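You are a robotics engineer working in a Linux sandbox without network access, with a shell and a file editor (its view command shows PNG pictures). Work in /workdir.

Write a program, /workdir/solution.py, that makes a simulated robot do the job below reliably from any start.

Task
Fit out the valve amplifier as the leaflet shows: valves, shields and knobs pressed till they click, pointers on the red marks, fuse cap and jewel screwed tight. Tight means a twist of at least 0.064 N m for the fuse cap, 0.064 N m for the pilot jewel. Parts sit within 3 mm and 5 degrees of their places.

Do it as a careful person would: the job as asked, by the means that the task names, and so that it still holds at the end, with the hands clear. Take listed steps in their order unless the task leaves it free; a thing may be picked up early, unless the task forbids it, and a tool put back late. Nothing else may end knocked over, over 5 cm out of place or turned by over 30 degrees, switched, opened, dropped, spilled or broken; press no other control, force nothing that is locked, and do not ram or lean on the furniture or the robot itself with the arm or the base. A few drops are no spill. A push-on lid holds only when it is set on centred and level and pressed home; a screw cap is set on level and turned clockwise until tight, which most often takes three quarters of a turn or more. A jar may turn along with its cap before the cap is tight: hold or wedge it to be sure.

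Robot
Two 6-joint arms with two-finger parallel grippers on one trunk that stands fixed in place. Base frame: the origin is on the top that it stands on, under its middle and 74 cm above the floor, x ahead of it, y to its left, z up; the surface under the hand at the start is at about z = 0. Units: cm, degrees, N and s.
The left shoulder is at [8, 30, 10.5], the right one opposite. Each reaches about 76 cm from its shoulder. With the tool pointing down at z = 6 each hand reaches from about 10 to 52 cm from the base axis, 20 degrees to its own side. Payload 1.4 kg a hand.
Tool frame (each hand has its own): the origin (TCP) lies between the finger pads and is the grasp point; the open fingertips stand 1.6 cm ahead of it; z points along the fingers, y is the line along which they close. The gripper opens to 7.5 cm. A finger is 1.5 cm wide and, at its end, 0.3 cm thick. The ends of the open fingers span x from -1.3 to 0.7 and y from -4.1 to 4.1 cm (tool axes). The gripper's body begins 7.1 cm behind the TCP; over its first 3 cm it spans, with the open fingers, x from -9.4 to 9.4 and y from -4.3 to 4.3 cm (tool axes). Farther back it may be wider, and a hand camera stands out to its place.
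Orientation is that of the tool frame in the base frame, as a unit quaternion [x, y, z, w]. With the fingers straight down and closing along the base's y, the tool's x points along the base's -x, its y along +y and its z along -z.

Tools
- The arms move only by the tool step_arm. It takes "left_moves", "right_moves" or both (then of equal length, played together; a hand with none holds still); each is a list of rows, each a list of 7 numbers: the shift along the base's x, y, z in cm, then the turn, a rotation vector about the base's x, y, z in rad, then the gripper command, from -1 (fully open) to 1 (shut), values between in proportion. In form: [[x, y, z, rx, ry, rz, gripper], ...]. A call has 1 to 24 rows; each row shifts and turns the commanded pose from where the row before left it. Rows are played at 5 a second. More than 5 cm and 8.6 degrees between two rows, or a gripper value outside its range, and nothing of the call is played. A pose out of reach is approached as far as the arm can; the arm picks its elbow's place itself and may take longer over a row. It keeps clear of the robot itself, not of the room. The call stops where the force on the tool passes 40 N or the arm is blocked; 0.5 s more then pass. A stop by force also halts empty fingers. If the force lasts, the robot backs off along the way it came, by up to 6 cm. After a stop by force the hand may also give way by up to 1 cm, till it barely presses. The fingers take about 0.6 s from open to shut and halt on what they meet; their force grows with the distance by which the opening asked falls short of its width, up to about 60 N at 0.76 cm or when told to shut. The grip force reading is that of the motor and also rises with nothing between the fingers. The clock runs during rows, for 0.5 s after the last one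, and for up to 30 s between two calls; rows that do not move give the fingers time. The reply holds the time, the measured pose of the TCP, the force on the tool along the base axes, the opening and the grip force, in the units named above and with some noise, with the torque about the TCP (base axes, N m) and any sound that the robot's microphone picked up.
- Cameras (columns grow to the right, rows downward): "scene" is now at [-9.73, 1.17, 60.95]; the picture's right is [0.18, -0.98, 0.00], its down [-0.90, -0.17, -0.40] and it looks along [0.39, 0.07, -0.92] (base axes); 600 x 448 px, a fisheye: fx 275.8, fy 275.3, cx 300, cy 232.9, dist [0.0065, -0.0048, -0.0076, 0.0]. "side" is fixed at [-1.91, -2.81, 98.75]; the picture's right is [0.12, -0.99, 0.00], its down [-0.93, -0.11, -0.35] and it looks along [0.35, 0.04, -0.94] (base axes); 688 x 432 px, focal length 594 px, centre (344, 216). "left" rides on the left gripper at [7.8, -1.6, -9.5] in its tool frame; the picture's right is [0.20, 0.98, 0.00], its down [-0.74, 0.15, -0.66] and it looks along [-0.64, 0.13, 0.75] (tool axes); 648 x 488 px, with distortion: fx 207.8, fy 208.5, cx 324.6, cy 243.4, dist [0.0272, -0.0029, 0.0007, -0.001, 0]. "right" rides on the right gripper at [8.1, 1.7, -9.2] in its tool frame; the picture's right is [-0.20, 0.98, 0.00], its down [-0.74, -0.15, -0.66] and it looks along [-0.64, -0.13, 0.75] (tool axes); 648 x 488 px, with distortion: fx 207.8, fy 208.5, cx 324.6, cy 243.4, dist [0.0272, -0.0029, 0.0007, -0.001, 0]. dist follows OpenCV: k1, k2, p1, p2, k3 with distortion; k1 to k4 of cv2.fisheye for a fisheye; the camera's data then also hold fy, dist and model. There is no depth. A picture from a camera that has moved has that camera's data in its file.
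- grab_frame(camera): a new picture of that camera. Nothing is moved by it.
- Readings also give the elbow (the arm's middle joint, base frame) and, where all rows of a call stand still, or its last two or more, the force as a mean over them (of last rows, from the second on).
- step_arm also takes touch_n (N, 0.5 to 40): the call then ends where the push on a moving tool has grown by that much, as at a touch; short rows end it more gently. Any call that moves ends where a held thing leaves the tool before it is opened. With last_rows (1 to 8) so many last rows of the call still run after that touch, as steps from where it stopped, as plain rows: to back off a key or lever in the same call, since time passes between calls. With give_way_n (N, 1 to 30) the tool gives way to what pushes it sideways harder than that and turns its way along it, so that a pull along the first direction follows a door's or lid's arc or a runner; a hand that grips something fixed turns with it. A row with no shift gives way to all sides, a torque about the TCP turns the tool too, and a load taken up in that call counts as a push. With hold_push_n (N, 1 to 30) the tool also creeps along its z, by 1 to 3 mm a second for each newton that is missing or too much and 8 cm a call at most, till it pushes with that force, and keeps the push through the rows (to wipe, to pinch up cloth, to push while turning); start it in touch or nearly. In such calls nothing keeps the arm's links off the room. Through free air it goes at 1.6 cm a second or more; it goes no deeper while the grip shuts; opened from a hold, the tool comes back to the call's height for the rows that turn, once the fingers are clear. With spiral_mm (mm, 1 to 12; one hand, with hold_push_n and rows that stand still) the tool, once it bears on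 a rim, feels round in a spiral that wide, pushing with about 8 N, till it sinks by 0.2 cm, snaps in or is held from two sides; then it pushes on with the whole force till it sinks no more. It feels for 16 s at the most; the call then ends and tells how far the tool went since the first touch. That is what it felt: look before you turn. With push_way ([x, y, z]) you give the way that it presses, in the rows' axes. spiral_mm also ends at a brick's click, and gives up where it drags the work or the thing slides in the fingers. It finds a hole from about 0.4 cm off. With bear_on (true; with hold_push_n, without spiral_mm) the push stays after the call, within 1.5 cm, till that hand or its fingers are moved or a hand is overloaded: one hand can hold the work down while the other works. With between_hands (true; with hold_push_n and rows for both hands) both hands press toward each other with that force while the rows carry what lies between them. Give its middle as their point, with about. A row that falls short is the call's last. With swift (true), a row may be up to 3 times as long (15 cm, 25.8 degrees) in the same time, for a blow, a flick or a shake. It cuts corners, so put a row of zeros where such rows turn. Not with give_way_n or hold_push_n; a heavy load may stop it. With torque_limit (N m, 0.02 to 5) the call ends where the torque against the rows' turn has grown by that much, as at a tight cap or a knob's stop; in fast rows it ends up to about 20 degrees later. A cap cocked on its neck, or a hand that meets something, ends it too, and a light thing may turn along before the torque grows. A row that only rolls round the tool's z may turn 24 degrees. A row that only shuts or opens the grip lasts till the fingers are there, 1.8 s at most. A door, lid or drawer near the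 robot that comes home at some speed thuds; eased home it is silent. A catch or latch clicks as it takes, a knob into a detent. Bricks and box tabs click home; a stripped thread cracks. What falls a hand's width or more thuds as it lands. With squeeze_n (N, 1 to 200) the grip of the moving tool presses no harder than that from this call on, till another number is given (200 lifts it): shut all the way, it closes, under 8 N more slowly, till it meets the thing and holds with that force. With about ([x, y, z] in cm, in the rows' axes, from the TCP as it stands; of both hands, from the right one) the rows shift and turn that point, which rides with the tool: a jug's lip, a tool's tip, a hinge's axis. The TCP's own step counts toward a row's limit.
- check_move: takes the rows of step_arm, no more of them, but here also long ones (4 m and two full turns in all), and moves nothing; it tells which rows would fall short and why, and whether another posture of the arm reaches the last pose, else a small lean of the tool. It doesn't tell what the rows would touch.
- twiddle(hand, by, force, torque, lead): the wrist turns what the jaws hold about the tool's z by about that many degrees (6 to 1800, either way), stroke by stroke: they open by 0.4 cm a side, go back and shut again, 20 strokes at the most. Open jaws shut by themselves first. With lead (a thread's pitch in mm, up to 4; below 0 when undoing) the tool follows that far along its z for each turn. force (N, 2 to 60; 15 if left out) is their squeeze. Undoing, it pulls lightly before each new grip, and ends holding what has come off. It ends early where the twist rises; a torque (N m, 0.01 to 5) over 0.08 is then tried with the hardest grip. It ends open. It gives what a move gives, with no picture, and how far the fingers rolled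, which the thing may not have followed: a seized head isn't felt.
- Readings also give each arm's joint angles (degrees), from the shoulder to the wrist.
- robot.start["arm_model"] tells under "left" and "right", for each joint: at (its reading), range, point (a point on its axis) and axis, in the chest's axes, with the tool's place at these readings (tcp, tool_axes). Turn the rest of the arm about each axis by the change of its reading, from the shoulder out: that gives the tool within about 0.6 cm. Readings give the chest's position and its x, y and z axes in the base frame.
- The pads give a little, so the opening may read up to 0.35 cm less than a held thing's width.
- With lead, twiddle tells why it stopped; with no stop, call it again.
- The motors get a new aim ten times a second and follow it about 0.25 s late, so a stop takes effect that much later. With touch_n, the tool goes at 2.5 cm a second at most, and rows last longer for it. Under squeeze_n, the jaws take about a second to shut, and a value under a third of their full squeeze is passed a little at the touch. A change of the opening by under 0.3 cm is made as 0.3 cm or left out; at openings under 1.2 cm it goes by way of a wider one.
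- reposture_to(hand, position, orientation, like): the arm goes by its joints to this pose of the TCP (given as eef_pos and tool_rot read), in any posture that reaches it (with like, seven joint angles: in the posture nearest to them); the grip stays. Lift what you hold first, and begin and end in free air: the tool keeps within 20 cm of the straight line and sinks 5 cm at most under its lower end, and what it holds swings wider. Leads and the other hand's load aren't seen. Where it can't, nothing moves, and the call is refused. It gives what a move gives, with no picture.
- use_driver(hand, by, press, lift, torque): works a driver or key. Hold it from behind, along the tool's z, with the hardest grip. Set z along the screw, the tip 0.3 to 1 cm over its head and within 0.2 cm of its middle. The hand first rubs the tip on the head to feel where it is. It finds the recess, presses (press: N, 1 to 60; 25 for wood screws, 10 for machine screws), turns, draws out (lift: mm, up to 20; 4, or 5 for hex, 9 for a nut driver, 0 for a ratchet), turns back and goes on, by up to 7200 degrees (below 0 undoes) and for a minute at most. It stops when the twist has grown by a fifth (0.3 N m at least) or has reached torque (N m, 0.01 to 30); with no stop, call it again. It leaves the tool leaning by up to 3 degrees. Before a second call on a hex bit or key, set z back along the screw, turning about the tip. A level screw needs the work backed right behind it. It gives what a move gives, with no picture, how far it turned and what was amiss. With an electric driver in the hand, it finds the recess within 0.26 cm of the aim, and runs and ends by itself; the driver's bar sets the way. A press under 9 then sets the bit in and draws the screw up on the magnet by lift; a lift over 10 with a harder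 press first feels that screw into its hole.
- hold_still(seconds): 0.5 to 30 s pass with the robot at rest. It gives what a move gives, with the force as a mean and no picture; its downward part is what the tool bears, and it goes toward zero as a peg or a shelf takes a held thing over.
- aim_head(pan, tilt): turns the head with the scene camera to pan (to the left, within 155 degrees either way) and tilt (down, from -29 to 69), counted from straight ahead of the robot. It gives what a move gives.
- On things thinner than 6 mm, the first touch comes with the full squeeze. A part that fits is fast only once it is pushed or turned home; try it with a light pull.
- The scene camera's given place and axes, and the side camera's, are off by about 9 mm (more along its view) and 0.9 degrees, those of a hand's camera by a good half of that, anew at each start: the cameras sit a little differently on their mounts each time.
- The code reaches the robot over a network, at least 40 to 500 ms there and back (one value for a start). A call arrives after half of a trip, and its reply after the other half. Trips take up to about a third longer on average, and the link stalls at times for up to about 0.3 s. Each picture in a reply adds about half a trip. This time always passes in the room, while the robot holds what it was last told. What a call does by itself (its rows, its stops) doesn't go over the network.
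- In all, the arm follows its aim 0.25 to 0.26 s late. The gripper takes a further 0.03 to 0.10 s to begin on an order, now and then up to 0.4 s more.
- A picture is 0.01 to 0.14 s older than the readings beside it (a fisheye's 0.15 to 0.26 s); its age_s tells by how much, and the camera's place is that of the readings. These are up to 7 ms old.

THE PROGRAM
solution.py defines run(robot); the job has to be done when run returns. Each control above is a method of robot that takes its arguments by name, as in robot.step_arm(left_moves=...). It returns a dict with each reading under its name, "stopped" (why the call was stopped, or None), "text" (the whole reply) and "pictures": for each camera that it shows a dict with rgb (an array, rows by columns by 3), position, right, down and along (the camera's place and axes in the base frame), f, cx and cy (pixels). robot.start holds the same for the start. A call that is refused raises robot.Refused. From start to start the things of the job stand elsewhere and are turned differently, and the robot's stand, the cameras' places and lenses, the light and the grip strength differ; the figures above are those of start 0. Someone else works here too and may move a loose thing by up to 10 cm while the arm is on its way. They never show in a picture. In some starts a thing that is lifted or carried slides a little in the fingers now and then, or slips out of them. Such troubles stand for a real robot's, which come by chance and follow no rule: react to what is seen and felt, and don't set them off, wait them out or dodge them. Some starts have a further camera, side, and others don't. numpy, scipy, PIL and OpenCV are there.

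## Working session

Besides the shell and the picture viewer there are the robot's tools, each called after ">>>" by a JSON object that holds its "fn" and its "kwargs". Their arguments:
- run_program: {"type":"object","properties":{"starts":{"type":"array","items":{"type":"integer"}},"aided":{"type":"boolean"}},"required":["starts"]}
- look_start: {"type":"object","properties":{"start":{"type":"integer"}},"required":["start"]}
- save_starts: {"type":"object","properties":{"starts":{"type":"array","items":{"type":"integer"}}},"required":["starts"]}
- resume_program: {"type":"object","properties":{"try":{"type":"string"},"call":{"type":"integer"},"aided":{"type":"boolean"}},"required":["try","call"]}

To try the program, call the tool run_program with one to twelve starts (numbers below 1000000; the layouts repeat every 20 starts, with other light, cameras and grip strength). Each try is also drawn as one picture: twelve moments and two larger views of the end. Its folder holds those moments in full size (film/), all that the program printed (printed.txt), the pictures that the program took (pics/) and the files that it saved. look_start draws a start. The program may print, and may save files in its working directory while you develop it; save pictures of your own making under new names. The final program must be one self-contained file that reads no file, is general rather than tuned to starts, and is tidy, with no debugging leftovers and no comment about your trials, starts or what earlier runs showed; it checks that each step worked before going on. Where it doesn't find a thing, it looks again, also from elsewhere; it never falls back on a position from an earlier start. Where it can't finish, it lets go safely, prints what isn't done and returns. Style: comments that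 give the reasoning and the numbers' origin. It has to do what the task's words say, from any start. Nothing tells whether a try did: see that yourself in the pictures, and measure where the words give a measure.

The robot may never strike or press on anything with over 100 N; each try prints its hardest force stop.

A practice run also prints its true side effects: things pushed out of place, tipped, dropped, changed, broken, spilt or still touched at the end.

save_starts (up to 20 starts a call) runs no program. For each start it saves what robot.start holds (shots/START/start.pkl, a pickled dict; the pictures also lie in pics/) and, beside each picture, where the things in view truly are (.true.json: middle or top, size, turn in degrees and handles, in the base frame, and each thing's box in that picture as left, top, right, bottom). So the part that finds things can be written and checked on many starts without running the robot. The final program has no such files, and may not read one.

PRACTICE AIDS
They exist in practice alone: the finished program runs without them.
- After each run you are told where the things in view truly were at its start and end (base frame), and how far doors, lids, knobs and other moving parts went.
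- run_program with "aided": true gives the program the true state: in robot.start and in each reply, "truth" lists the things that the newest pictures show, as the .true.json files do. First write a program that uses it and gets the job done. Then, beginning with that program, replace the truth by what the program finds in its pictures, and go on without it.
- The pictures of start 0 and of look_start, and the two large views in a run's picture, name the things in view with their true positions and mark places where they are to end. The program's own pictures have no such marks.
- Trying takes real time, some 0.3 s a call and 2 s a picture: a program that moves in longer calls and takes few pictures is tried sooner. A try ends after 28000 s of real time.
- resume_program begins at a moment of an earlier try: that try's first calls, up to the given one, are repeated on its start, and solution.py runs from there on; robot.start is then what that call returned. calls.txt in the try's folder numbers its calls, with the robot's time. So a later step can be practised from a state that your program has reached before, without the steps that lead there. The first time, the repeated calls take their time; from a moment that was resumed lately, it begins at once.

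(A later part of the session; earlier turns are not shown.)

```bash
cd /workdir; sed -n '130,/^class Kind/p' dev/p3_parts.py; sed -n '/^class Part/,$p' dev/p3_parts.py
```

```text
def nearest_edges(view, pixels, normals, shades, width):
    """How many pixels along each normal the likeliest edge lies, and a weight from 0 to 1 for it.

    Edges farther off than `width` pixels count for little.
    """
    offsets = np.arange(-12, 13) / 4
    across = pixels[:, None] + offsets[:, None] * normals[:, None]
    along = normals[:, None, ::-1] * [-1, 1]
    profile = np.mean([view.sample(across + aside * along) for aside in (-1, 0, 1)], 0)
    rise, signs = profile[:, 4:] - profile[:, :-4], shades[:, None, None]
    strength = np.linalg.norm(np.where(signs, np.maximum(rise * signs, 0), rise), axis=-1)
    middle, offsets = strength[:, 1:-1], offsets[3:-3]
    peaks = (middle >= strength[:, :-2]) & (middle > strength[:, 2:])
    miss = offsets[(peaks * np.sqrt(middle) * np.exp(-0.5 * (offsets / width) ** 2)).argmax(1)]
    field = view.sample((pixels + miss[:, None] * normals)[None], view.edge_field(0.7))[0]
    weight = np.clip(edge_agreement(field, normals, shades), 0, 1) * peaks.any(1)
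    return miss, weight / (1 + (miss / width) ** 2) ** 2


def edge_agreement(field, normals, shades):
    """Up to 1 where the picture has the edge with the right shade, down to -1 for one across it."""
    across = (field * normals).sum(-1)
    fitting = np.where(across * shades >= 0, across ** 2, 0)
    return fitting - ((field ** 2).sum(-1) - across ** 2)


def finger_flare(z):
    """The tool's x at a finger's edge away from the camera; the other edge is at x = 0.75."""
    return np.interp(-z, [-1.6, 0, 2, 5.3], [-0.6, -2.1, -4.2, -9.4])


def behind_fingers(points, eye, tool, width):
    """Which points a finger hides from the eye, with 1.5 mm to spare."""
    points, eye = carry(inverse(tool), points), carry(inverse(tool), eye)
    hidden = np.zeros(points.shape[:-1], bool)
    for y in (width / 2 + np.array([0.15, 0.5])) * [[1], [-1]]:
        for face in y:
            share = (face - points[..., 1]) / (eye[1] - points[..., 1] + 1e-9)
            x, _, z = np.moveaxis(points + share[..., None] * (eye - points), -1, 0)
            on_finger = (z < 1.75) & (x < 0.9) & (x > finger_flare(z) - 0.15)
            hidden |= on_finger & (share > 0) & (share < 1)
    return hidden


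def hide_nothing(points, view):
    return np.zeros(points.shape[:-1], bool)


def heading_of(frame):
    return np.degrees(np.arctan2(frame[1, 0], frame[0, 0]))


def standing(place, z, heading):
    """An upright pose at the x and y of a place."""
    return pose([place[0], place[1], z], yaw(heading))


def upright(points, degrees=0):
    """Upright poses at an array of points."""
    frames = np.tile(pose(np.zeros(3), yaw(degrees)), (points.size // 3, 1, 1))
    frames[:, :3, 3] = points.reshape(-1, 3)
    return frames


def octal_shape(base, length):
    """A big valve: dark base, light mica disc, glass, and the dark mirror under its top."""
    return Shape(
        sides(DARK, (1.57, 1.2), (1.64, base)) + arc(DARK, 1.55, 1.12) + arc(ANY, 1.34, base + 0.62)
        + sides(ANY, (1.5, base + 0.5), (1.5, length - 1.3)) + arc(ANY, 1.32, length - 1.46),
        dome=(ANY, 1.38, 0.8, length - 1.15))


@dataclasses.dataclass(eq=False)
class Kind:
class Part:
    kind: Kind
    frame: np.ndarray  # of its foot, where it was last seen standing
    score: float = 1.0  # how surely it was seen

    def serves_as(self, kind):
        return self.kind.becomes is kind.becomes


def redness(views, point):
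    """From 0 on grey to 1 on a deep red, in the view where the point is the reddest."""
    colours = np.array([view.sample(view.pixels(point)[None, None])[0, 0] for view in views])
    return np.clip(3 * (colours[:, 0] - 2 * colours[:, 1]) / (colours[:, 0] + 20), 0, 1).max()


def top_end_ahead(views, frame, hide):
    """Whether a fallen shield's closed end is toward the frame's x; views that face an end tell."""
    votes, near = 0, frame @ upright(level_grid((-0.4, 0.4), (-0.4, 0.4), 0, 10))
    for view in views:
        closed, hollow = (end.score([view], near, hide).max() for end in (CLOSED_END, OPEN_END))
        cosine = facing(frame, view)
        lead = closed - hollow - 0.1  # the smaller ring is the likelier to fit by chance
        votes += lead * np.sign(cosine) * max(abs(cosine) - 0.25, 0)
    return votes > 0


def score_map(views, kind, grid, hide):
    """How well a part's round edges fit at each place of a level grid of 2.5 mm.

    Away from the panel's print each view is a few millimetres off, so each may shift the part.
    """
    shape, scores = Shape(kind.at_rest.rings, kind.at_rest.dome, (), kind.shape.lie), -1
    for degrees in range(0, 180, 12) if kind is FALLEN else [0]:
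        frames, agreed, shown = upright(grid, degrees), 0, 0
        for view in views:
            sums = shape.evidence(view, frames, hide, 1.0).reshape(2, *grid.shape[:2])
            agreed, shown = agreed + cv2.dilate(sums[0], np.ones((3, 3))), shown + sums[1]
        scores = np.maximum(scores, agreed / np.maximum(shown, 0.5 * shape.size * len(views)))
    return scores


def find_parts(views, kind, grid, hide):
    """The six likeliest parts of a kind: the score map's peaks, each searched closely."""
    scores, parts = score_map(views, kind, grid, hide), []
    turns = np.arange(0, 360, 8) if kind.twists else [0]
    for _ in range(6):
        x, y, z = peak = grid[np.unravel_index(scores.argmax(), scores.shape)]
        scores[np.linalg.norm(grid - peak, axis=-1) < 1.5] = -1
        near = level_grid((x - 0.5, x + 0.5), (y - 0.5, y + 0.5), z, 8).reshape(-1, 3)
        frames = np.vstack([upright(near, degrees) for degrees in turns])
        sums = np.array([kind.at_rest.evidence(view, frames, hide, 0.7) for view in views])
        sums = sums.reshape(len(views), 2, len(turns), len(near))
        best = sums[:, 0].max(-1).sum(0).argmax()
        agreed, shown = sums[:, 0, best], sums[:, 1, best].mean(-1)
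        place = np.average(near[agreed.argmax(-1)], 0, np.maximum(agreed.max(-1), 0.01))
        score = agreed.max(-1).sum() / max(shown.sum(), 0.5 * kind.at_rest.size * len(views))
        frame = standing(place, z, turns[best])
        if kind is JEWEL:  # its few edges fit many a round thing, but nothing else is so red
            score += 0.4 * redness(views, place + UP * 1.5) - 0.2
        if kind is FALLEN and not top_end_ahead(views, frame, hide):
            frame = frame @ HALF_TURN
        parts.append(Part(kind, frame, score))
    return parts
```

```bash
cd /workdir; cp solution.py sol_025.py; md5sum solution.py
```

```text
ec8d6f42f6549df984c78179a6d41b3d  solution.py
```

>>> {"fn": "run_program", "kwargs": {"starts": [72,73,74,75,76,77,78,79,80,81,82,83]}}

```text
start 72: the program ran to its end; ended at 1260 s after 665 calls; force stops 0; side effects: none; picture: runs/025_start72/film.png
truly, at the start (base frame, cm): amplifier chassis middle [32.8, 5.4, 6.4], turned -89.0 degrees; mains fuse middle [34.1, 36.5, 2.7], turned -89.0 degrees; rectifier valve middle [34.2, 30.0, 5.6], turned -89.0 degrees; power valve middle [40.6, 36.6, 6.3], turned -89.0 degrees; power valve middle [40.7, 30.1, 6.3], turned -89.0 degrees; preamp valve middle [42.4, -17.9, 3.8], turned -89.0 degrees; preamp valve middle [42.5, -22.9, 3.8], turned -89.0 degrees; preamp valve middle [42.6, -27.9, 3.8], turned -89.0 degrees; valve shield middle [34.8, -16.0, 4.0], turned -89.0 degrees; valve shield middle [35.0, -22.2, 4.0], turned -89.0 degrees; valve shield middle [35.1, -28.4, 4.0], turned -89.0 degrees; fuse cap middle [26.4, 35.3, 2.5], turned -89.0 degrees; pilot jewel middle [26.6, 28.8, 2.1], turned -89.0 degrees; pointer knob middle [27.8, -15.8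, 2.2], turned -54.0 degrees; pointer knob middle [27.9, -22.3, 2.2], turned -139.0 degrees; pointer knob middle [28.1, -28.2, 2.2], turned -74.0 degrees
truly, at the end (base frame, cm): amplifier chassis middle [32.8, 5.4, 6.4], turned -89.0 degrees; rectifier valve middle [37.5, 11.3, 10.5], turned -150.0 degrees; power valve middle [37.8, -0.3, 11.2], turned 126.0 degrees; power valve middle [37.6, 5.5, 11.2], turned -147.0 degrees; preamp valve middle [32.3, 11.2, 9.3], turned -69.0 degrees; preamp valve middle [32.4, 5.4, 9.3], turned -86.0 degrees; valve shield middle [32.3, 11.2, 9.4], turned -87.0 degrees; valve shield middle [32.4, 5.4, 9.4], turned -90.0 degrees; valve shield middle [32.6, -0.4, 9.4], turned -63.0 degrees; fuse cap middle [30.3, 17.5, 8.8], turned -109.0 degrees; pilot jewel middle [30.9, -6.8, 7.8], turned -132.0 degrees; pointer knob middle [27.6, 11.1, 7.9], turned -89.0 degrees; pointer knob middle [27.8, 5.3, 7.9], turned -89.0 degrees; pointer knob middle [27.9, -0.5, 7.9], turned -89.0 degrees; amplifier job board middle [34.3, 5.4, 1.5], turned -89.0 degrees; amplifier leaflet middle [61.7, 4.8, 13.3], turned -89.0 degrees
All parts are fitted.

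start 73: the program ran to its end; ended at 1480 s after 731 calls; force stops 0; side effects: none; picture: runs/025_start73/film.png
truly, at the start (base frame, cm): amplifier chassis middle [32.5, 2.0, 6.4], turned -90.0 degrees; mains fuse middle [34.5, 33.0, 2.7], turned -90.0 degrees; rectifier valve middle [34.5, 26.5, 5.6], turned -90.0 degrees; power valve middle [41.0, 33.0, 6.3], turned -90.0 degrees; power valve middle [41.0, 26.5, 6.3], turned -90.0 degrees; preamp valve middle [41.5, -21.5, 3.8], turned -90.0 degrees; preamp valve middle [41.5, -26.5, 3.8], turned -90.0 degrees; preamp valve middle [41.5, -31.5, 3.8], turned -90.0 degrees; valve shield middle [34.0, -19.5, 4.0], turned -90.0 degrees; valve shield middle [34.0, -25.7, 4.0], turned -90.0 degrees; valve shield middle [34.0, -31.9, 4.0], turned -90.0 degrees; fuse cap middle [26.8, 32.0, 2.5], turned -90.0 degrees; pilot jewel middle [26.8, 25.5, 2.1], turned -90.0 degrees; pointer knob middle [27.0, -19.1, 2.2], turned -55.0 degrees; pointer knob middle [26.9, -25.6, 2.2], turned -140.0 degrees; pointer knob middle [27.0, -31.5, 2.2], turned -75.0 degrees
truly, at the end (base frame, cm): amplifier chassis middle [32.5, 2.0, 6.4], turned -90.0 degrees; rectifier valve middle [37.3, 7.8, 10.5], turned -149.0 degrees; power valve middle [37.3, -3.8, 11.2], turned -173.0 degrees; power valve middle [37.3, 2.0, 11.2], turned -146.0 degrees; preamp valve middle [32.1, 7.8, 9.3], turned -78.0 degrees; preamp valve middle [32.1, 2.0, 9.3], turned -86.0 degrees; preamp valve middle [32.1, -3.8, 9.3], turned -73.0 degrees; valve shield middle [32.1, 7.8, 9.4], turned -87.0 degrees; valve shield middle [32.1, 2.0, 9.4], turned -80.0 degrees; valve shield middle [32.1, -3.8, 9.4], turned -52.0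 degrees; fuse cap middle [30.3, 14.2, 8.8], turned -94.0 degrees; pilot jewel middle [30.3, -10.2, 7.8], turned -122.0 degrees; pointer knob middle [27.4, 7.8, 7.9], turned -90.0 degrees; pointer knob middle [27.4, 2.0, 7.9], turned -90.0 degrees; pointer knob middle [27.4, -3.8, 7.9], turned -90.0 degrees; amplifier job board middle [34.0, 2.0, 1.5], turned -90.0 degrees
All parts are fitted.

start 74: the program ran to its end; ended at 1794 s after 776 calls; force stops 0; side effects: none; picture: runs/025_start74/film.png
truly, at the start (base frame, cm): amplifier chassis middle [32.6, 2.5, 6.4], turned -90.0 degrees; mains fuse middle [34.8, 33.4, 2.7], turned -90.0 degrees; rectifier valve middle [34.7, 26.9, 5.6], turned -90.0 degrees; power valve middle [41.3, 33.4, 6.3], turned -90.0 degrees; power valve middle [41.2, 26.9, 6.3], turned -90.0 degrees; preamp valve middle [41.5, -21.1, 3.8], turned -90.0 degrees; preamp valve middle [41.4, -26.1, 3.8], turned -90.0 degrees; preamp valve middle [41.4, -31.1, 3.8], turned -90.0 degrees; valve shield middle [34.0, -19.0, 4.0], turned -90.0 degrees; valve shield middle [34.0, -25.2, 4.0], turned -90.0 degrees; valve shield middle [33.9, -31.4, 4.0], turned -90.0 degrees; fuse cap middle [27.1, 32.5, 2.5], turned -90.0 degrees; pilot jewel middle [27.0, 26.0, 2.1], turned -90.0 degrees; pointer knob middle [27.0, -18.6, 2.2], turned -55.0 degrees; pointer knob middle [26.9, -25.1, 2.2], turned -140.0 degrees; pointer knob middle [26.9, -31.0, 2.2], turned -75.0 degrees
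truly, at the end (base frame, cm): amplifier chassis middle [32.6, 2.5, 6.4], turned -90.0 degrees; rectifier valve middle [37.4, 8.2, 10.5], turned -160.0 degrees; power valve middle [37.4, -3.4, 11.2], turned -173.0 degrees; power valve middle [37.4, 2.4, 11.2], turned -147.0 degrees; preamp valve middle [32.2, 8.3, 9.3], turned -68.0 degrees; preamp valve middle [32.2, 2.5, 9.3], turned -86.0 degrees; preamp valve middle [32.2, -3.4, 9.3], turned -70.0 degrees; valve shield middle [32.2, 8.3, 9.4], turned -88.0 degrees; valve shield middle [32.2, 2.5, 9.4], turned -99.0 degrees; valve shield middle [32.2, -3.3, 9.4], turned -59.0 degrees; fuse cap middle [30.5, 14.7, 8.8], turned -96.0 degrees; pilot jewel middle [30.3, -9.7, 7.8], turned -128.0 degrees; pointer knob middle [27.6, 8.3, 7.9], turned -90.0 degrees; pointer knob middle [27.5, 2.5, 7.9], turned -90.0 degrees; pointer knob middle [27.5, -3.3, 7.9], turned -90.0 degrees; amplifier job board middle [34.1, 2.4, 1.5], turned -90.0 degrees
Trying again: the preamp valve doesn't go into its seat.
All parts are fitted.

start 75: the program ran to its end; ended at 1400 s after 683 calls; force stops 0; side effects: none; picture: runs/025_start75/film.png
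truly, at the start (base frame, cm): amplifier chassis middle [32.5, 2.0, 6.4], turned -90.0 degrees; mains fuse middle [34.5, 33.0, 2.7], turned -90.0 degrees; rectifier valve middle [34.5, 26.5, 5.6], turned -90.0 degrees; power valve middle [41.0, 33.0, 6.3], turned -90.0 degrees; power valve middle [41.0, 26.5, 6.3], turned -90.0 degrees; preamp valve middle [41.5, -21.5, 3.8], turned -90.0 degrees; preamp valve middle [41.5, -26.5, 3.8], turned -90.0 degrees; preamp valve middle [41.5, -31.5, 3.8], turned -90.0 degrees; valve shield middle [34.0, -19.5, 4.0], turned -90.0 degrees; valve shield middle [34.0, -25.7, 4.0], turned -90.0 degrees; valve shield middle [34.0, -31.9, 4.0], turned -90.0 degrees; fuse cap middle [26.8, 32.0, 2.5], turned -90.0 degrees; pilot jewel middle [26.8, 25.5, 2.1], turned -90.0 degrees; pointer knob middle [27.0, -19.1, 2.2], turned -55.0 degrees; pointer knob middle [26.9, -25.6, 2.2], turned -140.0 degrees; pointer knob middle [27.0, -31.5, 2.2], turned -75.0 degrees
truly, at the end (base frame, cm): amplifier chassis middle [32.5, 2.0, 6.4], turned -90.0 degrees; rectifier valve middle [37.3, 7.8, 10.5], turned -149.0 degrees; power valve middle [37.3, -3.8, 11.2], turned -173.0 degrees; power valve middle [37.3, 2.0, 11.2], turned -146.0 degrees; preamp valve middle [32.1, 7.8, 9.3], turned -79.0 degrees; preamp valve middle [32.1, 2.0, 9.3], turned -87.0 degrees; preamp valve middle [32.1, -3.8, 9.3], turned -74.0 degrees; valve shield middle [32.1, 7.8, 9.4], turned -86.0 degrees; valve shield middle [32.1, 2.0, 9.4], turned -80.0 degrees; valve shield middle [32.1, -3.8, 9.4], turned -53.0 degrees; fuse cap middle [30.3, 14.2, 8.8], turned -105.0 degrees; pilot jewel middle [30.3, -10.2, 7.8], turned -125.0 degrees; pointer knob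 middle [27.4, 7.8, 7.9], turned -90.0 degrees; pointer knob middle [27.4, 2.0, 7.9], turned -91.0 degrees; pointer knob middle [27.4, -3.8, 7.9], turned -90.0 degrees; amplifier job board middle [34.0, 2.0, 1.5], turned -90.0 degrees
All parts are fitted.

start 76: the program ran to its end; ended at 1372 s after 648 calls; force stops 0; side effects: none; picture: runs/025_start76/film.png
truly, at the start (base frame, cm): amplifier chassis middle [32.5, 2.0, 6.4], turned -90.0 degrees; mains fuse middle [34.5, 33.0, 2.7], turned -90.0 degrees; rectifier valve middle [34.5, 26.5, 5.6], turned -90.0 degrees; power valve middle [41.0, 33.0, 6.3], turned -90.0 degrees; power valve middle [41.0, 26.5, 6.3], turned -90.0 degrees; preamp valve middle [41.5, -21.5, 3.8], turned -90.0 degrees; preamp valve middle [41.5, -26.5, 3.8], turned -90.0 degrees; preamp valve middle [41.5, -31.5, 3.8], turned -90.0 degrees; valve shield middle [34.0, -19.5, 4.0], turned -90.0 degrees; valve shield middle [34.0, -25.7, 4.0], turned -90.0 degrees; valve shield middle [34.0, -31.9, 4.0], turned -90.0 degrees; fuse cap middle [26.8, 32.0, 2.5], turned -90.0 degrees; pilot jewel middle [26.8, 25.5, 2.1], turned -90.0 degrees; pointer knob middle [27.0, -19.1, 2.2], turned -55.0 degrees; pointer knob middle [26.9, -25.6, 2.2], turned -140.0 degrees; pointer knob middle [27.0, -31.5, 2.2], turned -75.0 degrees
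truly, at the end (base frame, cm): amplifier chassis middle [32.5, 2.0, 6.4], turned -90.0 degrees; rectifier valve middle [37.3, 7.8, 10.5], turned -148.0 degrees; power valve middle [37.3, -3.8, 11.2], turned -172.0 degrees; power valve middle [37.3, 2.0, 11.2], turned -145.0 degrees; preamp valve middle [32.1, 7.8, 9.3], turned -78.0 degrees; preamp valve middle [32.1, 2.0, 9.3], turned -85.0 degrees; preamp valve middle [32.1, -3.8, 9.3], turned -71.0 degrees; valve shield middle [32.1, 7.8, 9.4], turned -89.0 degrees; valve shield middle [32.1, 2.0, 9.4], turned -88.0 degrees; valve shield middle [32.1, -3.8, 9.4], turned -60.0 degrees; fuse cap middle [30.3, 14.2, 8.8], turned -121.0 degrees; pilot jewel middle [30.3, -10.2, 7.8], turned -156.0 degrees; pointer knob middle [27.4, 7.8, 7.9], turned -90.0 degrees; pointer knob middle [27.4, 2.0, 7.9], turned -90.0 degrees; pointer knob middle [27.4, -3.8, 7.9], turned -91.0 degrees; amplifier job board middle [34.0, 2.0, 1.5], turned -90.0 degrees
All parts are fitted.

start 77: the program ran to its end; ended at 1544 s after 681 calls; force stops 0; side effects: none; picture: runs/025_start77/film.png
truly, at the start (base frame, cm): amplifier chassis middle [32.6, 1.8, 6.4], turned -90.0 degrees; mains fuse middle [34.7, 32.8, 2.7], turned -90.0 degrees; rectifier valve middle [34.6, 26.3, 5.6], turned -90.0 degrees; power valve middle [41.2, 32.8, 6.3], turned -90.0 degrees; power valve middle [41.1, 26.3, 6.3], turned -90.0 degrees; preamp valve middle [41.6, -21.7, 3.8], turned -90.0 degrees; preamp valve middle [41.6, -26.7, 3.8], turned -90.0 degrees; preamp valve middle [41.6, -31.7, 3.8], turned -90.0 degrees; valve shield middle [34.1, -19.7, 4.0], turned -90.0 degrees; valve shield middle [34.1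, -25.9, 4.0], turned -90.0 degrees; valve shield middle [34.1, -32.1, 4.0], turned -90.0 degrees; fuse cap middle [27.0, 31.8, 2.5], turned -90.0 degrees; pilot jewel middle [26.9, 25.3, 2.1], turned -90.0 degrees; pointer knob middle [27.1, -19.3, 2.2], turned -55.0 degrees; pointer knob middle [27.0, -25.8, 2.2], turned -140.0 degrees; pointer knob middle [27.1, -31.7, 2.2], turned -75.0 degrees
truly, at the end (base frame, cm): amplifier chassis middle [32.6, 1.8, 6.4], turned -90.0 degrees; rectifier valve middle [37.4, 7.6, 10.5], turned -159.0 degrees; power valve middle [37.4, -4.0, 11.2], turned -174.0 degrees; power valve middle [37.4, 1.8, 11.2], turned -146.0 degrees; preamp valve middle [32.2, 7.6, 9.3], turned -77.0 degrees; preamp valve middle [32.2, 1.8, 9.3], turned -85.0 degrees; preamp valve middle [32.2, -4.0, 9.3], turned -71.0 degrees; valve shield middle [32.2, 7.6, 9.4], turned -86.0 degrees; valve shield middle [32.2, 1.8, 9.4], turned -88.0 degrees; valve shield middle [32.2, -4.0, 9.4], turned -60.0 degrees; fuse cap middle [30.4, 14.0, 8.8], turned -169.0 degrees; pilot jewel middle [30.4, -10.4, 7.8], turned -126.0 degrees; pointer knob middle [27.6, 7.6, 7.9], turned -90.0 degrees; pointer knob middle [27.6, 1.8, 7.9], turned -90.0 degrees; pointer knob middle [27.5, -4.0, 7.9], turned -90.0 degrees; amplifier job board middle [34.1, 1.8, 1.5], turned -90.0 degrees
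All parts are fitted.

start 78: the program ran to its end; ended at 1372 s after 661 calls; force stops 0; side effects: none; picture: runs/025_start78/film.png
truly, at the start (base frame, cm): amplifier chassis middle [32.5, 2.0, 6.4], turned -90.0 degrees; mains fuse middle [34.5, 33.0, 2.7], turned -90.0 degrees; rectifier valve middle [34.5, 26.5, 5.6], turned -90.0 degrees; power valve middle [41.0, 33.0, 6.3], turned -90.0 degrees; power valve middle [41.0, 26.5, 6.3], turned -90.0 degrees; preamp valve middle [41.5, -21.5, 3.8], turned -90.0 degrees; preamp valve middle [41.5, -26.5, 3.8], turned -90.0 degrees; preamp valve middle [41.5, -31.5, 3.8], turned -90.0 degrees; valve shield middle [34.0, -19.5, 4.0], turned -90.0 degrees; valve shield middle [34.0, -25.7, 4.0], turned -90.0 degrees; valve shield middle [34.0, -31.9, 4.0], turned -90.0 degrees; fuse cap middle [26.8, 32.0, 2.5], turned -90.0 degrees; pilot jewel middle [26.8, 25.5, 2.1], turned -90.0 degrees; pointer knob middle [27.0, -19.1, 2.2], turned -55.0 degrees; pointer knob middle [26.9, -25.6, 2.2], turned -140.0 degrees; pointer knob middle [27.0, -31.5, 2.2], turned -75.0 degrees
truly, at the end (base frame, cm): amplifier chassis middle [32.5, 2.0, 6.4], turned -90.0 degrees; rectifier valve middle [37.3, 7.8, 10.5], turned -149.0 degrees; power valve middle [37.3, -3.8, 11.2], turned -172.0 degrees; power valve middle [37.3, 2.0, 11.2], turned -144.0 degrees; preamp valve middle [32.1, 7.8, 9.3], turned -77.0 degrees; preamp valve middle [32.1, 2.0, 9.3], turned -84.0 degrees; preamp valve middle [32.1, -3.8, 9.3], turned -72.0 degrees; valve shield middle [32.1, 7.8, 9.4], turned -86.0 degrees; valve shield middle [32.1, 2.0, 9.4], turned -99.0 degrees; valve shield middle [32.1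, -3.8, 9.4], turned -60.0 degrees; fuse cap middle [30.3, 14.2, 8.8], turned -108.0 degrees; pilot jewel middle [30.3, -10.2, 7.8], turned -122.0 degrees; pointer knob middle [27.4, 7.8, 7.9], turned -90.0 degrees; pointer knob middle [27.4, 2.0, 7.9], turned -90.0 degrees; pointer knob middle [27.4, -3.8, 7.9], turned -91.0 degrees; amplifier job board middle [34.0, 2.0, 1.5], turned -90.0 degrees
All parts are fitted.

start 79: the program ran to its end; ended at 1283 s after 687 calls; force stops 0; side effects: none; picture: runs/025_start79/film.png
truly, at the start (base frame, cm): amplifier chassis middle [32.9, 1.1, 6.4], turned -89.0 degrees; mains fuse middle [34.6, 32.1, 2.7], turned -89.0 degrees; rectifier valve middle [34.6, 25.6, 5.6], turned -89.0 degrees; power valve middle [41.1, 32.2, 6.3], turned -89.0 degrees; power valve middle [41.1, 25.7, 6.3], turned -89.0 degrees; preamp valve middle [42.1, -22.3, 3.8], turned -89.0 degrees; preamp valve middle [42.1, -27.3, 3.8], turned -89.0 degrees; preamp valve middle [42.2, -32.3, 3.8], turned -89.0 degrees; valve shield middle [34.6, -20.4, 4.0], turned -89.0 degrees; valve shield middle [34.6, -26.6, 4.0], turned -89.0 degrees; valve shield middle [34.7, -32.8, 4.0], turned -89.0 degrees; fuse cap middle [26.9, 31.1, 2.5], turned -89.0 degrees; pilot jewel middle [26.9, 24.6, 2.1], turned -89.0 degrees; pointer knob middle [27.6, -20.0, 2.2], turned -54.0 degrees; pointer knob middle [27.6, -26.5, 2.2], turned -139.0 degrees; pointer knob middle [27.7, -32.5, 2.2], turned -74.0 degrees
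truly, at the end (base frame, cm): amplifier chassis middle [32.9, 1.1, 6.4], turned -89.0 degrees; rectifier valve middle [37.6, 7.0, 10.5], turned -147.0 degrees; power valve middle [37.7, -4.6, 11.2], turned -171.0 degrees; power valve middle [37.7, 1.2, 11.2], turned -145.0 degrees; preamp valve middle [32.4, 6.9, 9.3], turned -78.0 degrees; preamp valve middle [32.5, 1.1, 9.3], turned -85.0 degrees; preamp valve middle [32.5, -4.7, 9.3], turned -73.0 degrees; valve shield middle [32.4, 6.9, 9.4], turned -93.0 degrees; valve shield middle [32.5, 1.1, 9.4], turned -79.0 degrees; valve shield middle [32.5, -4.7, 9.4], turned -61.0 degrees; fuse cap middle [30.6, 13.3, 8.8], turned -92.0 degrees; pilot jewel middle [30.8, -11.1, 7.8], turned -123.0 degrees; pointer knob middle [27.8, 6.9, 7.9], turned -90.0 degrees; pointer knob middle [27.8, 1.1, 7.9], turned -89.0 degrees; pointer knob middle [27.9, -4.7, 7.9], turned -90.0 degrees; amplifier job board middle [34.4, 1.1, 1.5], turned -89.0 degrees
All parts are fitted.

start 80: the program ran to its end; ended at 1404 s after 665 calls; force stops 0; side effects: none; picture: runs/025_start80/film.png
truly, at the start (base frame, cm): amplifier chassis middle [33.3, 2.1, 6.4], turned -91.0 degrees; mains fuse middle [35.8, 33.1, 2.7], turned -91.0 degrees; rectifier valve middle [35.7, 26.6, 5.6], turned -91.0 degrees; power valve middle [42.3, 33.0, 6.3], turned -91.0 degrees; power valve middle [42.2, 26.5, 6.3], turned -91.0 degrees; preamp valve middle [41.9, -21.5, 3.8], turned -91.0 degrees; preamp valve middle [41.8, -26.5, 3.8], turned -91.0 degrees; preamp valve middle [41.7, -31.5, 3.8], turned -91.0 degrees; valve shield middle [34.4, -19.4, 4.0], turned -91.0 degrees; valve shield middle [34.3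, -25.6, 4.0], turned -91.0 degrees; valve shield middle [34.2, -31.8, 4.0], turned -91.0 degrees; fuse cap middle [28.1, 32.2, 2.5], turned -91.0 degrees; pilot jewel middle [28.0, 25.7, 2.1], turned -91.0 degrees; pointer knob middle [27.4, -18.8, 2.2], turned -56.0 degrees; pointer knob middle [27.3, -25.3, 2.2], turned -141.0 degrees; pointer knob middle [27.3, -31.3, 2.2], turned -76.0 degrees
truly, at the end (base frame, cm): amplifier chassis middle [33.3, 2.1, 6.4], turned -91.0 degrees; rectifier valve middle [38.2, 7.9, 10.5], turned -160.0 degrees; power valve middle [38.0, -3.7, 11.2], turned -173.0 degrees; power valve middle [38.1, 2.1, 11.2], turned -147.0 degrees; preamp valve middle [33.0, 7.9, 9.3], turned -79.0 degrees; preamp valve middle [32.9, 2.1, 9.3], turned -86.0 degrees; preamp valve middle [32.8, -3.7, 9.3], turned -74.0 degrees; valve shield middle [33.0, 7.9, 9.4], turned -87.0 degrees; valve shield middle [32.9, 2.1, 9.4], turned -90.0 degrees; valve shield middle [32.8, -3.7, 9.4], turned -62.0 degrees; fuse cap middle [31.3, 14.4, 8.8], turned -123.0 degrees; pilot jewel middle [30.9, -10.0, 7.8], turned -156.0 degrees; pointer knob middle [28.3, 8.0, 7.9], turned -92.0 degrees; pointer knob middle [28.2, 2.2, 7.9], turned -91.0 degrees; pointer knob middle [28.1, -3.6, 7.9], turned -91.0 degrees; amplifier job board middle [34.8, 2.1, 1.5], turned -91.0 degrees
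All parts are fitted.

start 81: the program ran to its end; ended at 1458 s after 717 calls; force stops 0; side effects: none; picture: runs/025_start81/film.png
truly, at the start (base frame, cm): amplifier chassis middle [32.6, 1.5, 6.4], turned -89.0 degrees; mains fuse middle [33.8, 32.6, 2.7], turned -89.0 degrees; rectifier valve middle [34.0, 26.1, 5.6], turned -89.0 degrees; power valve middle [40.3, 32.7, 6.3], turned -89.0 degrees; power valve middle [40.5, 26.2, 6.3], turned -89.0 degrees; preamp valve middle [42.2, -21.7, 3.8], turned -89.0 degrees; preamp valve middle [42.4, -26.7, 3.8], turned -89.0 degrees; preamp valve middle [42.5, -31.7, 3.8], turned -89.0 degrees; valve shield middle [34.7, -19.9, 4.0], turned -89.0 degrees; valve shield middle [34.8, -26.1, 4.0], turned -89.0 degrees; valve shield middle [35.0, -32.3, 4.0], turned -89.0 degrees; fuse cap middle [26.2, 31.4, 2.5], turned -89.0 degrees; pilot jewel middle [26.3, 24.9, 2.1], turned -89.0 degrees; pointer knob middle [27.7, -19.7, 2.2], turned -54.0 degrees; pointer knob middle [27.8, -26.2, 2.2], turned -139.0 degrees; pointer knob middle [28.0, -32.1, 2.2], turned -74.0 degrees
truly, at the end (base frame, cm): amplifier chassis middle [32.6, 1.5, 6.4], turned -89.0 degrees; rectifier valve middle [37.3, 7.4, 10.5], turned -147.0 degrees; power valve middle [37.6, -4.1, 11.2], turned -172.0 degrees; power valve middle [37.4, 1.7, 11.2], turned -135.0 degrees; preamp valve middle [32.1, 7.3, 9.3], turned -77.0 degrees; preamp valve middle [32.2, 1.5, 9.3], turned -85.0 degrees; preamp valve middle [32.4, -4.3, 9.3], turned -72.0 degrees; valve shield middle [32.1, 7.3, 9.4], turned -92.0 degrees; valve shield middle [32.2, 1.5, 9.4], turned -77.0 degrees; valve shield middle [32.4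, -4.3, 9.4], turned -60.0 degrees; fuse cap middle [30.1, 13.7, 8.8], turned -124.0 degrees; pilot jewel middle [30.8, -10.7, 7.8], turned -125.0 degrees; pointer knob middle [27.4, 7.2, 7.9], turned -89.0 degrees; pointer knob middle [27.6, 1.4, 7.9], turned -89.0 degrees; pointer knob middle [27.7, -4.4, 7.9], turned -89.0 degrees; amplifier job board middle [34.1, 1.6, 1.5], turned -89.0 degrees
All parts are fitted.

start 82: the program ran to its end; ended at 1249 s after 648 calls; force stops 0; side effects: none; picture: runs/025_start82/film.png
truly, at the start (base frame, cm): amplifier chassis middle [33.0, 1.6, 6.4], turned -90.0 degrees; mains fuse middle [35.1, 32.6, 2.7], turned -90.0 degrees; rectifier valve middle [35.1, 26.1, 5.6], turned -90.0 degrees; power valve middle [41.6, 32.6, 6.3], turned -90.0 degrees; power valve middle [41.6, 26.1, 6.3], turned -90.0 degrees; preamp valve middle [41.9, -21.9, 3.8], turned -90.0 degrees; preamp valve middle [41.9, -26.9, 3.8], turned -90.0 degrees; preamp valve middle [41.8, -31.9, 3.8], turned -90.0 degrees; valve shield middle [34.4, -19.9, 4.0], turned -90.0 degrees; valve shield middle [34.4, -26.1, 4.0], turned -90.0 degrees; valve shield middle [34.3, -32.3, 4.0], turned -90.0 degrees; fuse cap middle [27.4, 31.6, 2.5], turned -90.0 degrees; pilot jewel middle [27.4, 25.1, 2.1], turned -90.0 degrees; pointer knob middle [27.4, -19.4, 2.2], turned -55.0 degrees; pointer knob middle [27.3, -25.9, 2.2], turned -140.0 degrees; pointer knob middle [27.4, -31.9, 2.2], turned -75.0 degrees
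truly, at the end (base frame, cm): amplifier chassis middle [33.0, 1.6, 6.4], turned -90.0 degrees; rectifier valve middle [37.8, 7.4, 10.5], turned -148.0 degrees; power valve middle [37.7, -4.2, 11.2], turned -172.0 degrees; power valve middle [37.8, 1.6, 11.2], turned -145.0 degrees; preamp valve middle [32.6, 7.4, 9.3], turned -78.0 degrees; preamp valve middle [32.6, 1.6, 9.3], turned -86.0 degrees; preamp valve middle [32.6, -4.2, 9.3], turned -72.0 degrees; valve shield middle [32.6, 7.4, 9.4], turned -86.0 degrees; valve shield middle [32.6, 1.6, 9.4], turned -79.0 degrees; valve shield middle [32.6, -4.2, 9.4], turned -51.0 degrees; fuse cap middle [30.8, 13.8, 8.8], turned -108.0 degrees; pilot jewel middle [30.7, -10.6, 7.8], turned -122.0 degrees; pointer knob middle [27.9, 7.4, 7.9], turned -90.0 degrees; pointer knob middle [27.9, 1.6, 7.9], turned -90.0 degrees; pointer knob middle [27.9, -4.2, 7.9], turned -91.0 degrees; amplifier job board middle [34.5, 1.6, 1.5], turned -90.0 degrees
All parts are fitted.

start 83: the program ran to its end; ended at 1466 s after 681 calls; force stops 0; side effects: none; picture: runs/025_start83/film.png
truly, at the start (base frame, cm): amplifier chassis middle [32.5, 2.0, 6.4], turned -90.0 degrees; mains fuse middle [34.5, 33.0, 2.7], turned -90.0 degrees; rectifier valve middle [34.5, 26.5, 5.6], turned -90.0 degrees; power valve middle [41.0, 33.0, 6.3], turned -90.0 degrees; power valve middle [41.0, 26.5, 6.3], turned -90.0 degrees; preamp valve middle [41.5, -21.5, 3.8], turned -90.0 degrees; preamp valve middle [41.5, -26.5, 3.8], turned -90.0 degrees; preamp valve middle [41.5, -31.5, 3.8], turned -90.0 degrees; valve shield middle [34.0, -19.5, 4.0], turned -90.0 degrees; valve shield middle [34.0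, -25.7, 4.0], turned -90.0 degrees; valve shield middle [34.0, -31.9, 4.0], turned -90.0 degrees; fuse cap middle [26.8, 32.0, 2.5], turned -90.0 degrees; pilot jewel middle [26.8, 25.5, 2.1], turned -90.0 degrees; pointer knob middle [27.0, -19.1, 2.2], turned -55.0 degrees; pointer knob middle [26.9, -25.6, 2.2], turned -140.0 degrees; pointer knob middle [27.0, -31.5, 2.2], turned -75.0 degrees
truly, at the end (base frame, cm): amplifier chassis middle [32.5, 2.0, 6.4], turned -90.0 degrees; rectifier valve middle [37.3, 7.8, 10.5], turned -149.0 degrees; power valve middle [37.3, -3.8, 11.2], turned -174.0 degrees; power valve middle [37.3, 2.0, 11.2], turned -146.0 degrees; preamp valve middle [32.1, 7.8, 9.3], turned -78.0 degrees; preamp valve middle [32.1, 2.0, 9.3], turned -84.0 degrees; preamp valve middle [32.1, -3.8, 9.3], turned -71.0 degrees; valve shield middle [32.1, 7.8, 9.4], turned -86.0 degrees; valve shield middle [32.1, 2.0, 9.4], turned -89.0 degrees; valve shield middle [32.1, -3.8, 9.4], turned -60.0 degrees; fuse cap middle [30.3, 14.2, 8.8], turned -96.0 degrees; pilot jewel middle [30.3, -10.2, 7.8], turned -124.0 degrees; pointer knob middle [27.4, 7.8, 7.9], turned -90.0 degrees; pointer knob middle [27.4, 2.0, 7.9], turned -90.0 degrees; pointer knob middle [27.4, -3.8, 7.9], turned -91.0 degrees; amplifier job board middle [34.0, 2.0, 1.5], turned -90.0 degrees
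All parts are fitted.
```

```bash
cd /workdir; ls runs/025_start72/film; ls runs/025_start72/pics | wc -l; ls runs/025_start72/pics | head -8; ls runs/025_start74/pics | wc -l
```

```text
00_0s.png
01_48s.png
02_101s.png
03_150s.png
04_214s.png
05_300s.png
06_416s.png
07_584s.png
08_798s.png
09_933s.png
10_1092s.png
11_1260s.png
344
000_left.json
000_left.png
000_right.json
000_right.png
000_scene.json
000_scene.png
000_side.json
000_side.png
412
```

View /workdir/runs/025_start72/film.png

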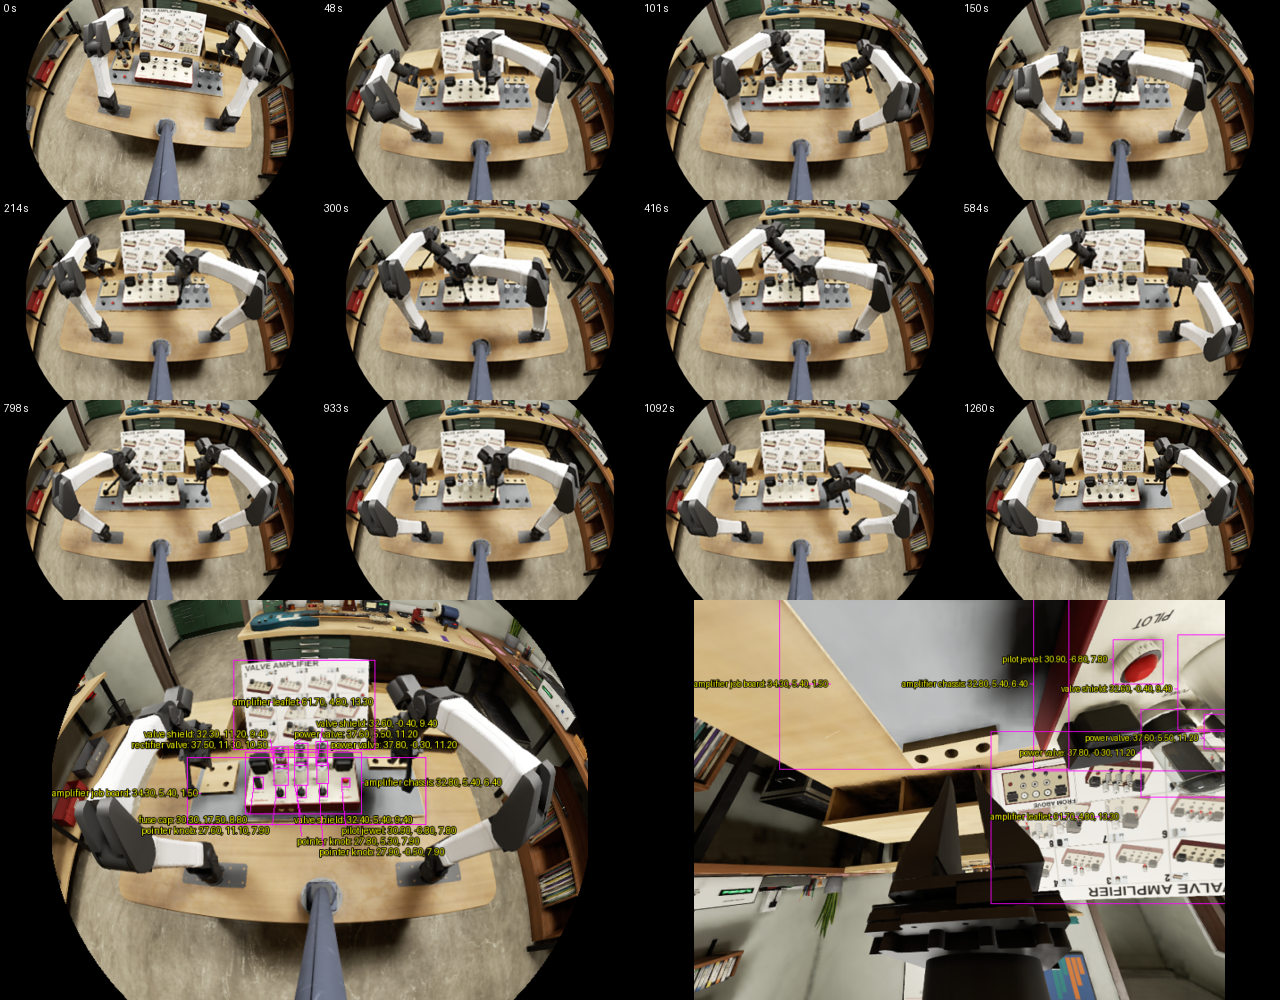

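View /workdir/runs/025_start74/film.png

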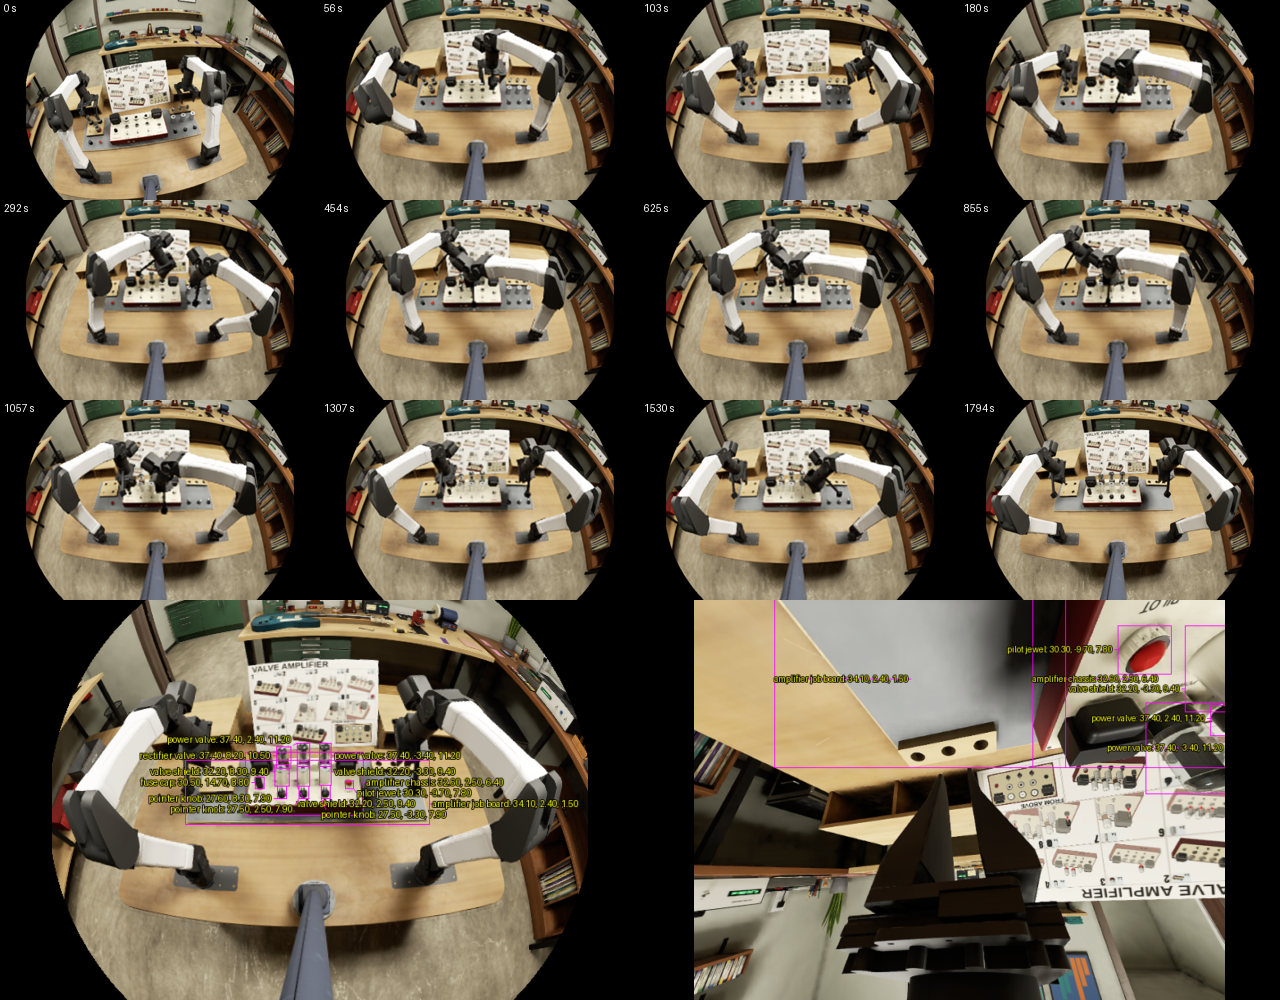

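```bash
cd /workdir/tmp; cat mont.py; cat rp3.py | head -40; ls ../runs/025_start72/pics/*.png | sed 's/.*\///' | tr '\n' ' ' | cut -c1-1500; echo; cat ../runs/025_start72/pics/060_*.json | head -c 900
```

```text
import cv2,numpy as np,sys
def mont(files,out,cols=2,rot=True,scale=1,crop=None,label=True):
    ims=[]
    for f in files:
        a=cv2.imread(f) if isinstance(f,str) else f
        if crop: a=a[crop[1]:crop[3],crop[0]:crop[2]]
        if rot: a=a[::-1,::-1].copy()
        if scale!=1: a=cv2.resize(a,None,fx=scale,fy=scale,interpolation=cv2.INTER_CUBIC if scale>1 else cv2.INTER_AREA)
        if label and isinstance(f,str): cv2.putText(a,f.split('/')[-1][:-4],(4,14),0,0.5,(0,255,0),1)
        ims.append(a)
    H=max(i.shape[0] for i in ims);W=max(i.shape[1] for i in ims)
    ims=[cv2.copyMakeBorder(i,0,H-i.shape[0],0,W-i.shape[1],0) for i in ims]
    while len(ims)%cols: ims.append(ims[0]*0)
    cv2.imwrite(out,np.vstack([np.hstack(ims[i:i+cols]) for i in range(0,len(ims),cols)]))
# replays the calibration of a run without a log; gives views by picture number
from rl import *
def replay(run,place,last):
    class R: start=pickle.load(open('/workdir/shots/25/start.pkl','rb'))
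    d='/workdir/runs/'+run+'/pics/';J=Job(R);c=J.calibration;c.set_chassis(*place,2.0)
    fs=sorted([f for f in glob.glob(d+'*.json') if 'left' in f[-10:] or 'right' in f[-11:]],key=lambda f:int(os.path.basename(f).split('_')[0]))
    q={h.side:h.joints for h in J.hands};cal={'left':[],'right':[]};V={}
    for f in fs:
        n,sd=os.path.basename(f)[:-5].split('_');n=int(n)
        if n==0: continue
        if n>last: break
        v=View(dict(json.load(open(f)),rgb=cv2.imread(f[:-5]+'.png')[...,::-1]));read=v.given@inverse(c.seats[sd]);q[sd]=c.arms[sd].solve(read,q[sd])
        c.place(v,sd,q[sd]);v.tool=c.tool(sd,read,q[sd]);v.fingers=[(v.tool,7.5)]
        if len(cal[sd])<5:
            cal[sd].append(v)
            if len(cal[sd])==5: c.learn_fingertips(sd,cal[sd])
        v.rgb=v.rgb.astype(np.uint8);V[n]=v
    return J,V
if __name__=='__main__':
    J,V=replay('022_start51',(33.3,1.5,1),330);keep={n:V[n] for n in(202,205,211,213,215,218,221,256,259,288,290,292,294,296,299,303,309,311,313,327,329)}
    pickle.dump(keep,open('v51.pkl','wb'))
000_left.png 000_right.png 000_scene.png 000_side.png 004_scene.png 006_left.png 009_left.png 011_left.png 014_left.png 016_left.png 019_left.png 021_left.png 024_left.png 027_right.png 029_right.png 032_right.png 034_right.png 037_right.png 039_right.png 042_right.png 044_right.png 047_left.png 050_left.png 062_right.png 063_left.png 068_right.png 069_left.png 072_left.png 083_right.png 084_left.png 087_left.png 090_left.png 102_right.png 104_left.png 108_right.png 109_left.png 115_right.png 116_left.png 118_left.png 128_right.png 129_left.png 132_left.png 135_left.png 147_right.png 148_left.png 150_right.png 151_left.png 154_left.png 164_right.png 165_left.png 168_right.png 171_right.png 183_left.png 184_right.png 188_left.png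 189_right.png 191_right.png 200_left.png 201_right.png 204_right.png 208_right.png 217_left.png 218_right.png 222_left.png 223_right.png 225_right.png 234_left.png 235_right.png 238_right.png 242_right.png 250_left.png 251_right.png 256_left.png 257_right.png 261_left.png 262_right.png 266_left.png 267_right.png 271_left.png 272_right.png 274_right.png 282_left.png 283_right.png 285_right.png 288_right.png 298_left.png 300_right.png 304_left.png 305_right.png 307_right.png 315_left.png 316_right.png 320_right.png 324_right.png 333_left.png 334_right.png 339_left.png 340_right.png 342_right.png 353_left.png 354_right.png 358_right.png 361_right.png 370_left.png 371_right.png 376_left.png 377_right.png 379_right.png 386_left.png 387_right.png 390_left.p
cat: '../runs/025_start72/pics/060_*.json': No such file or directory
```

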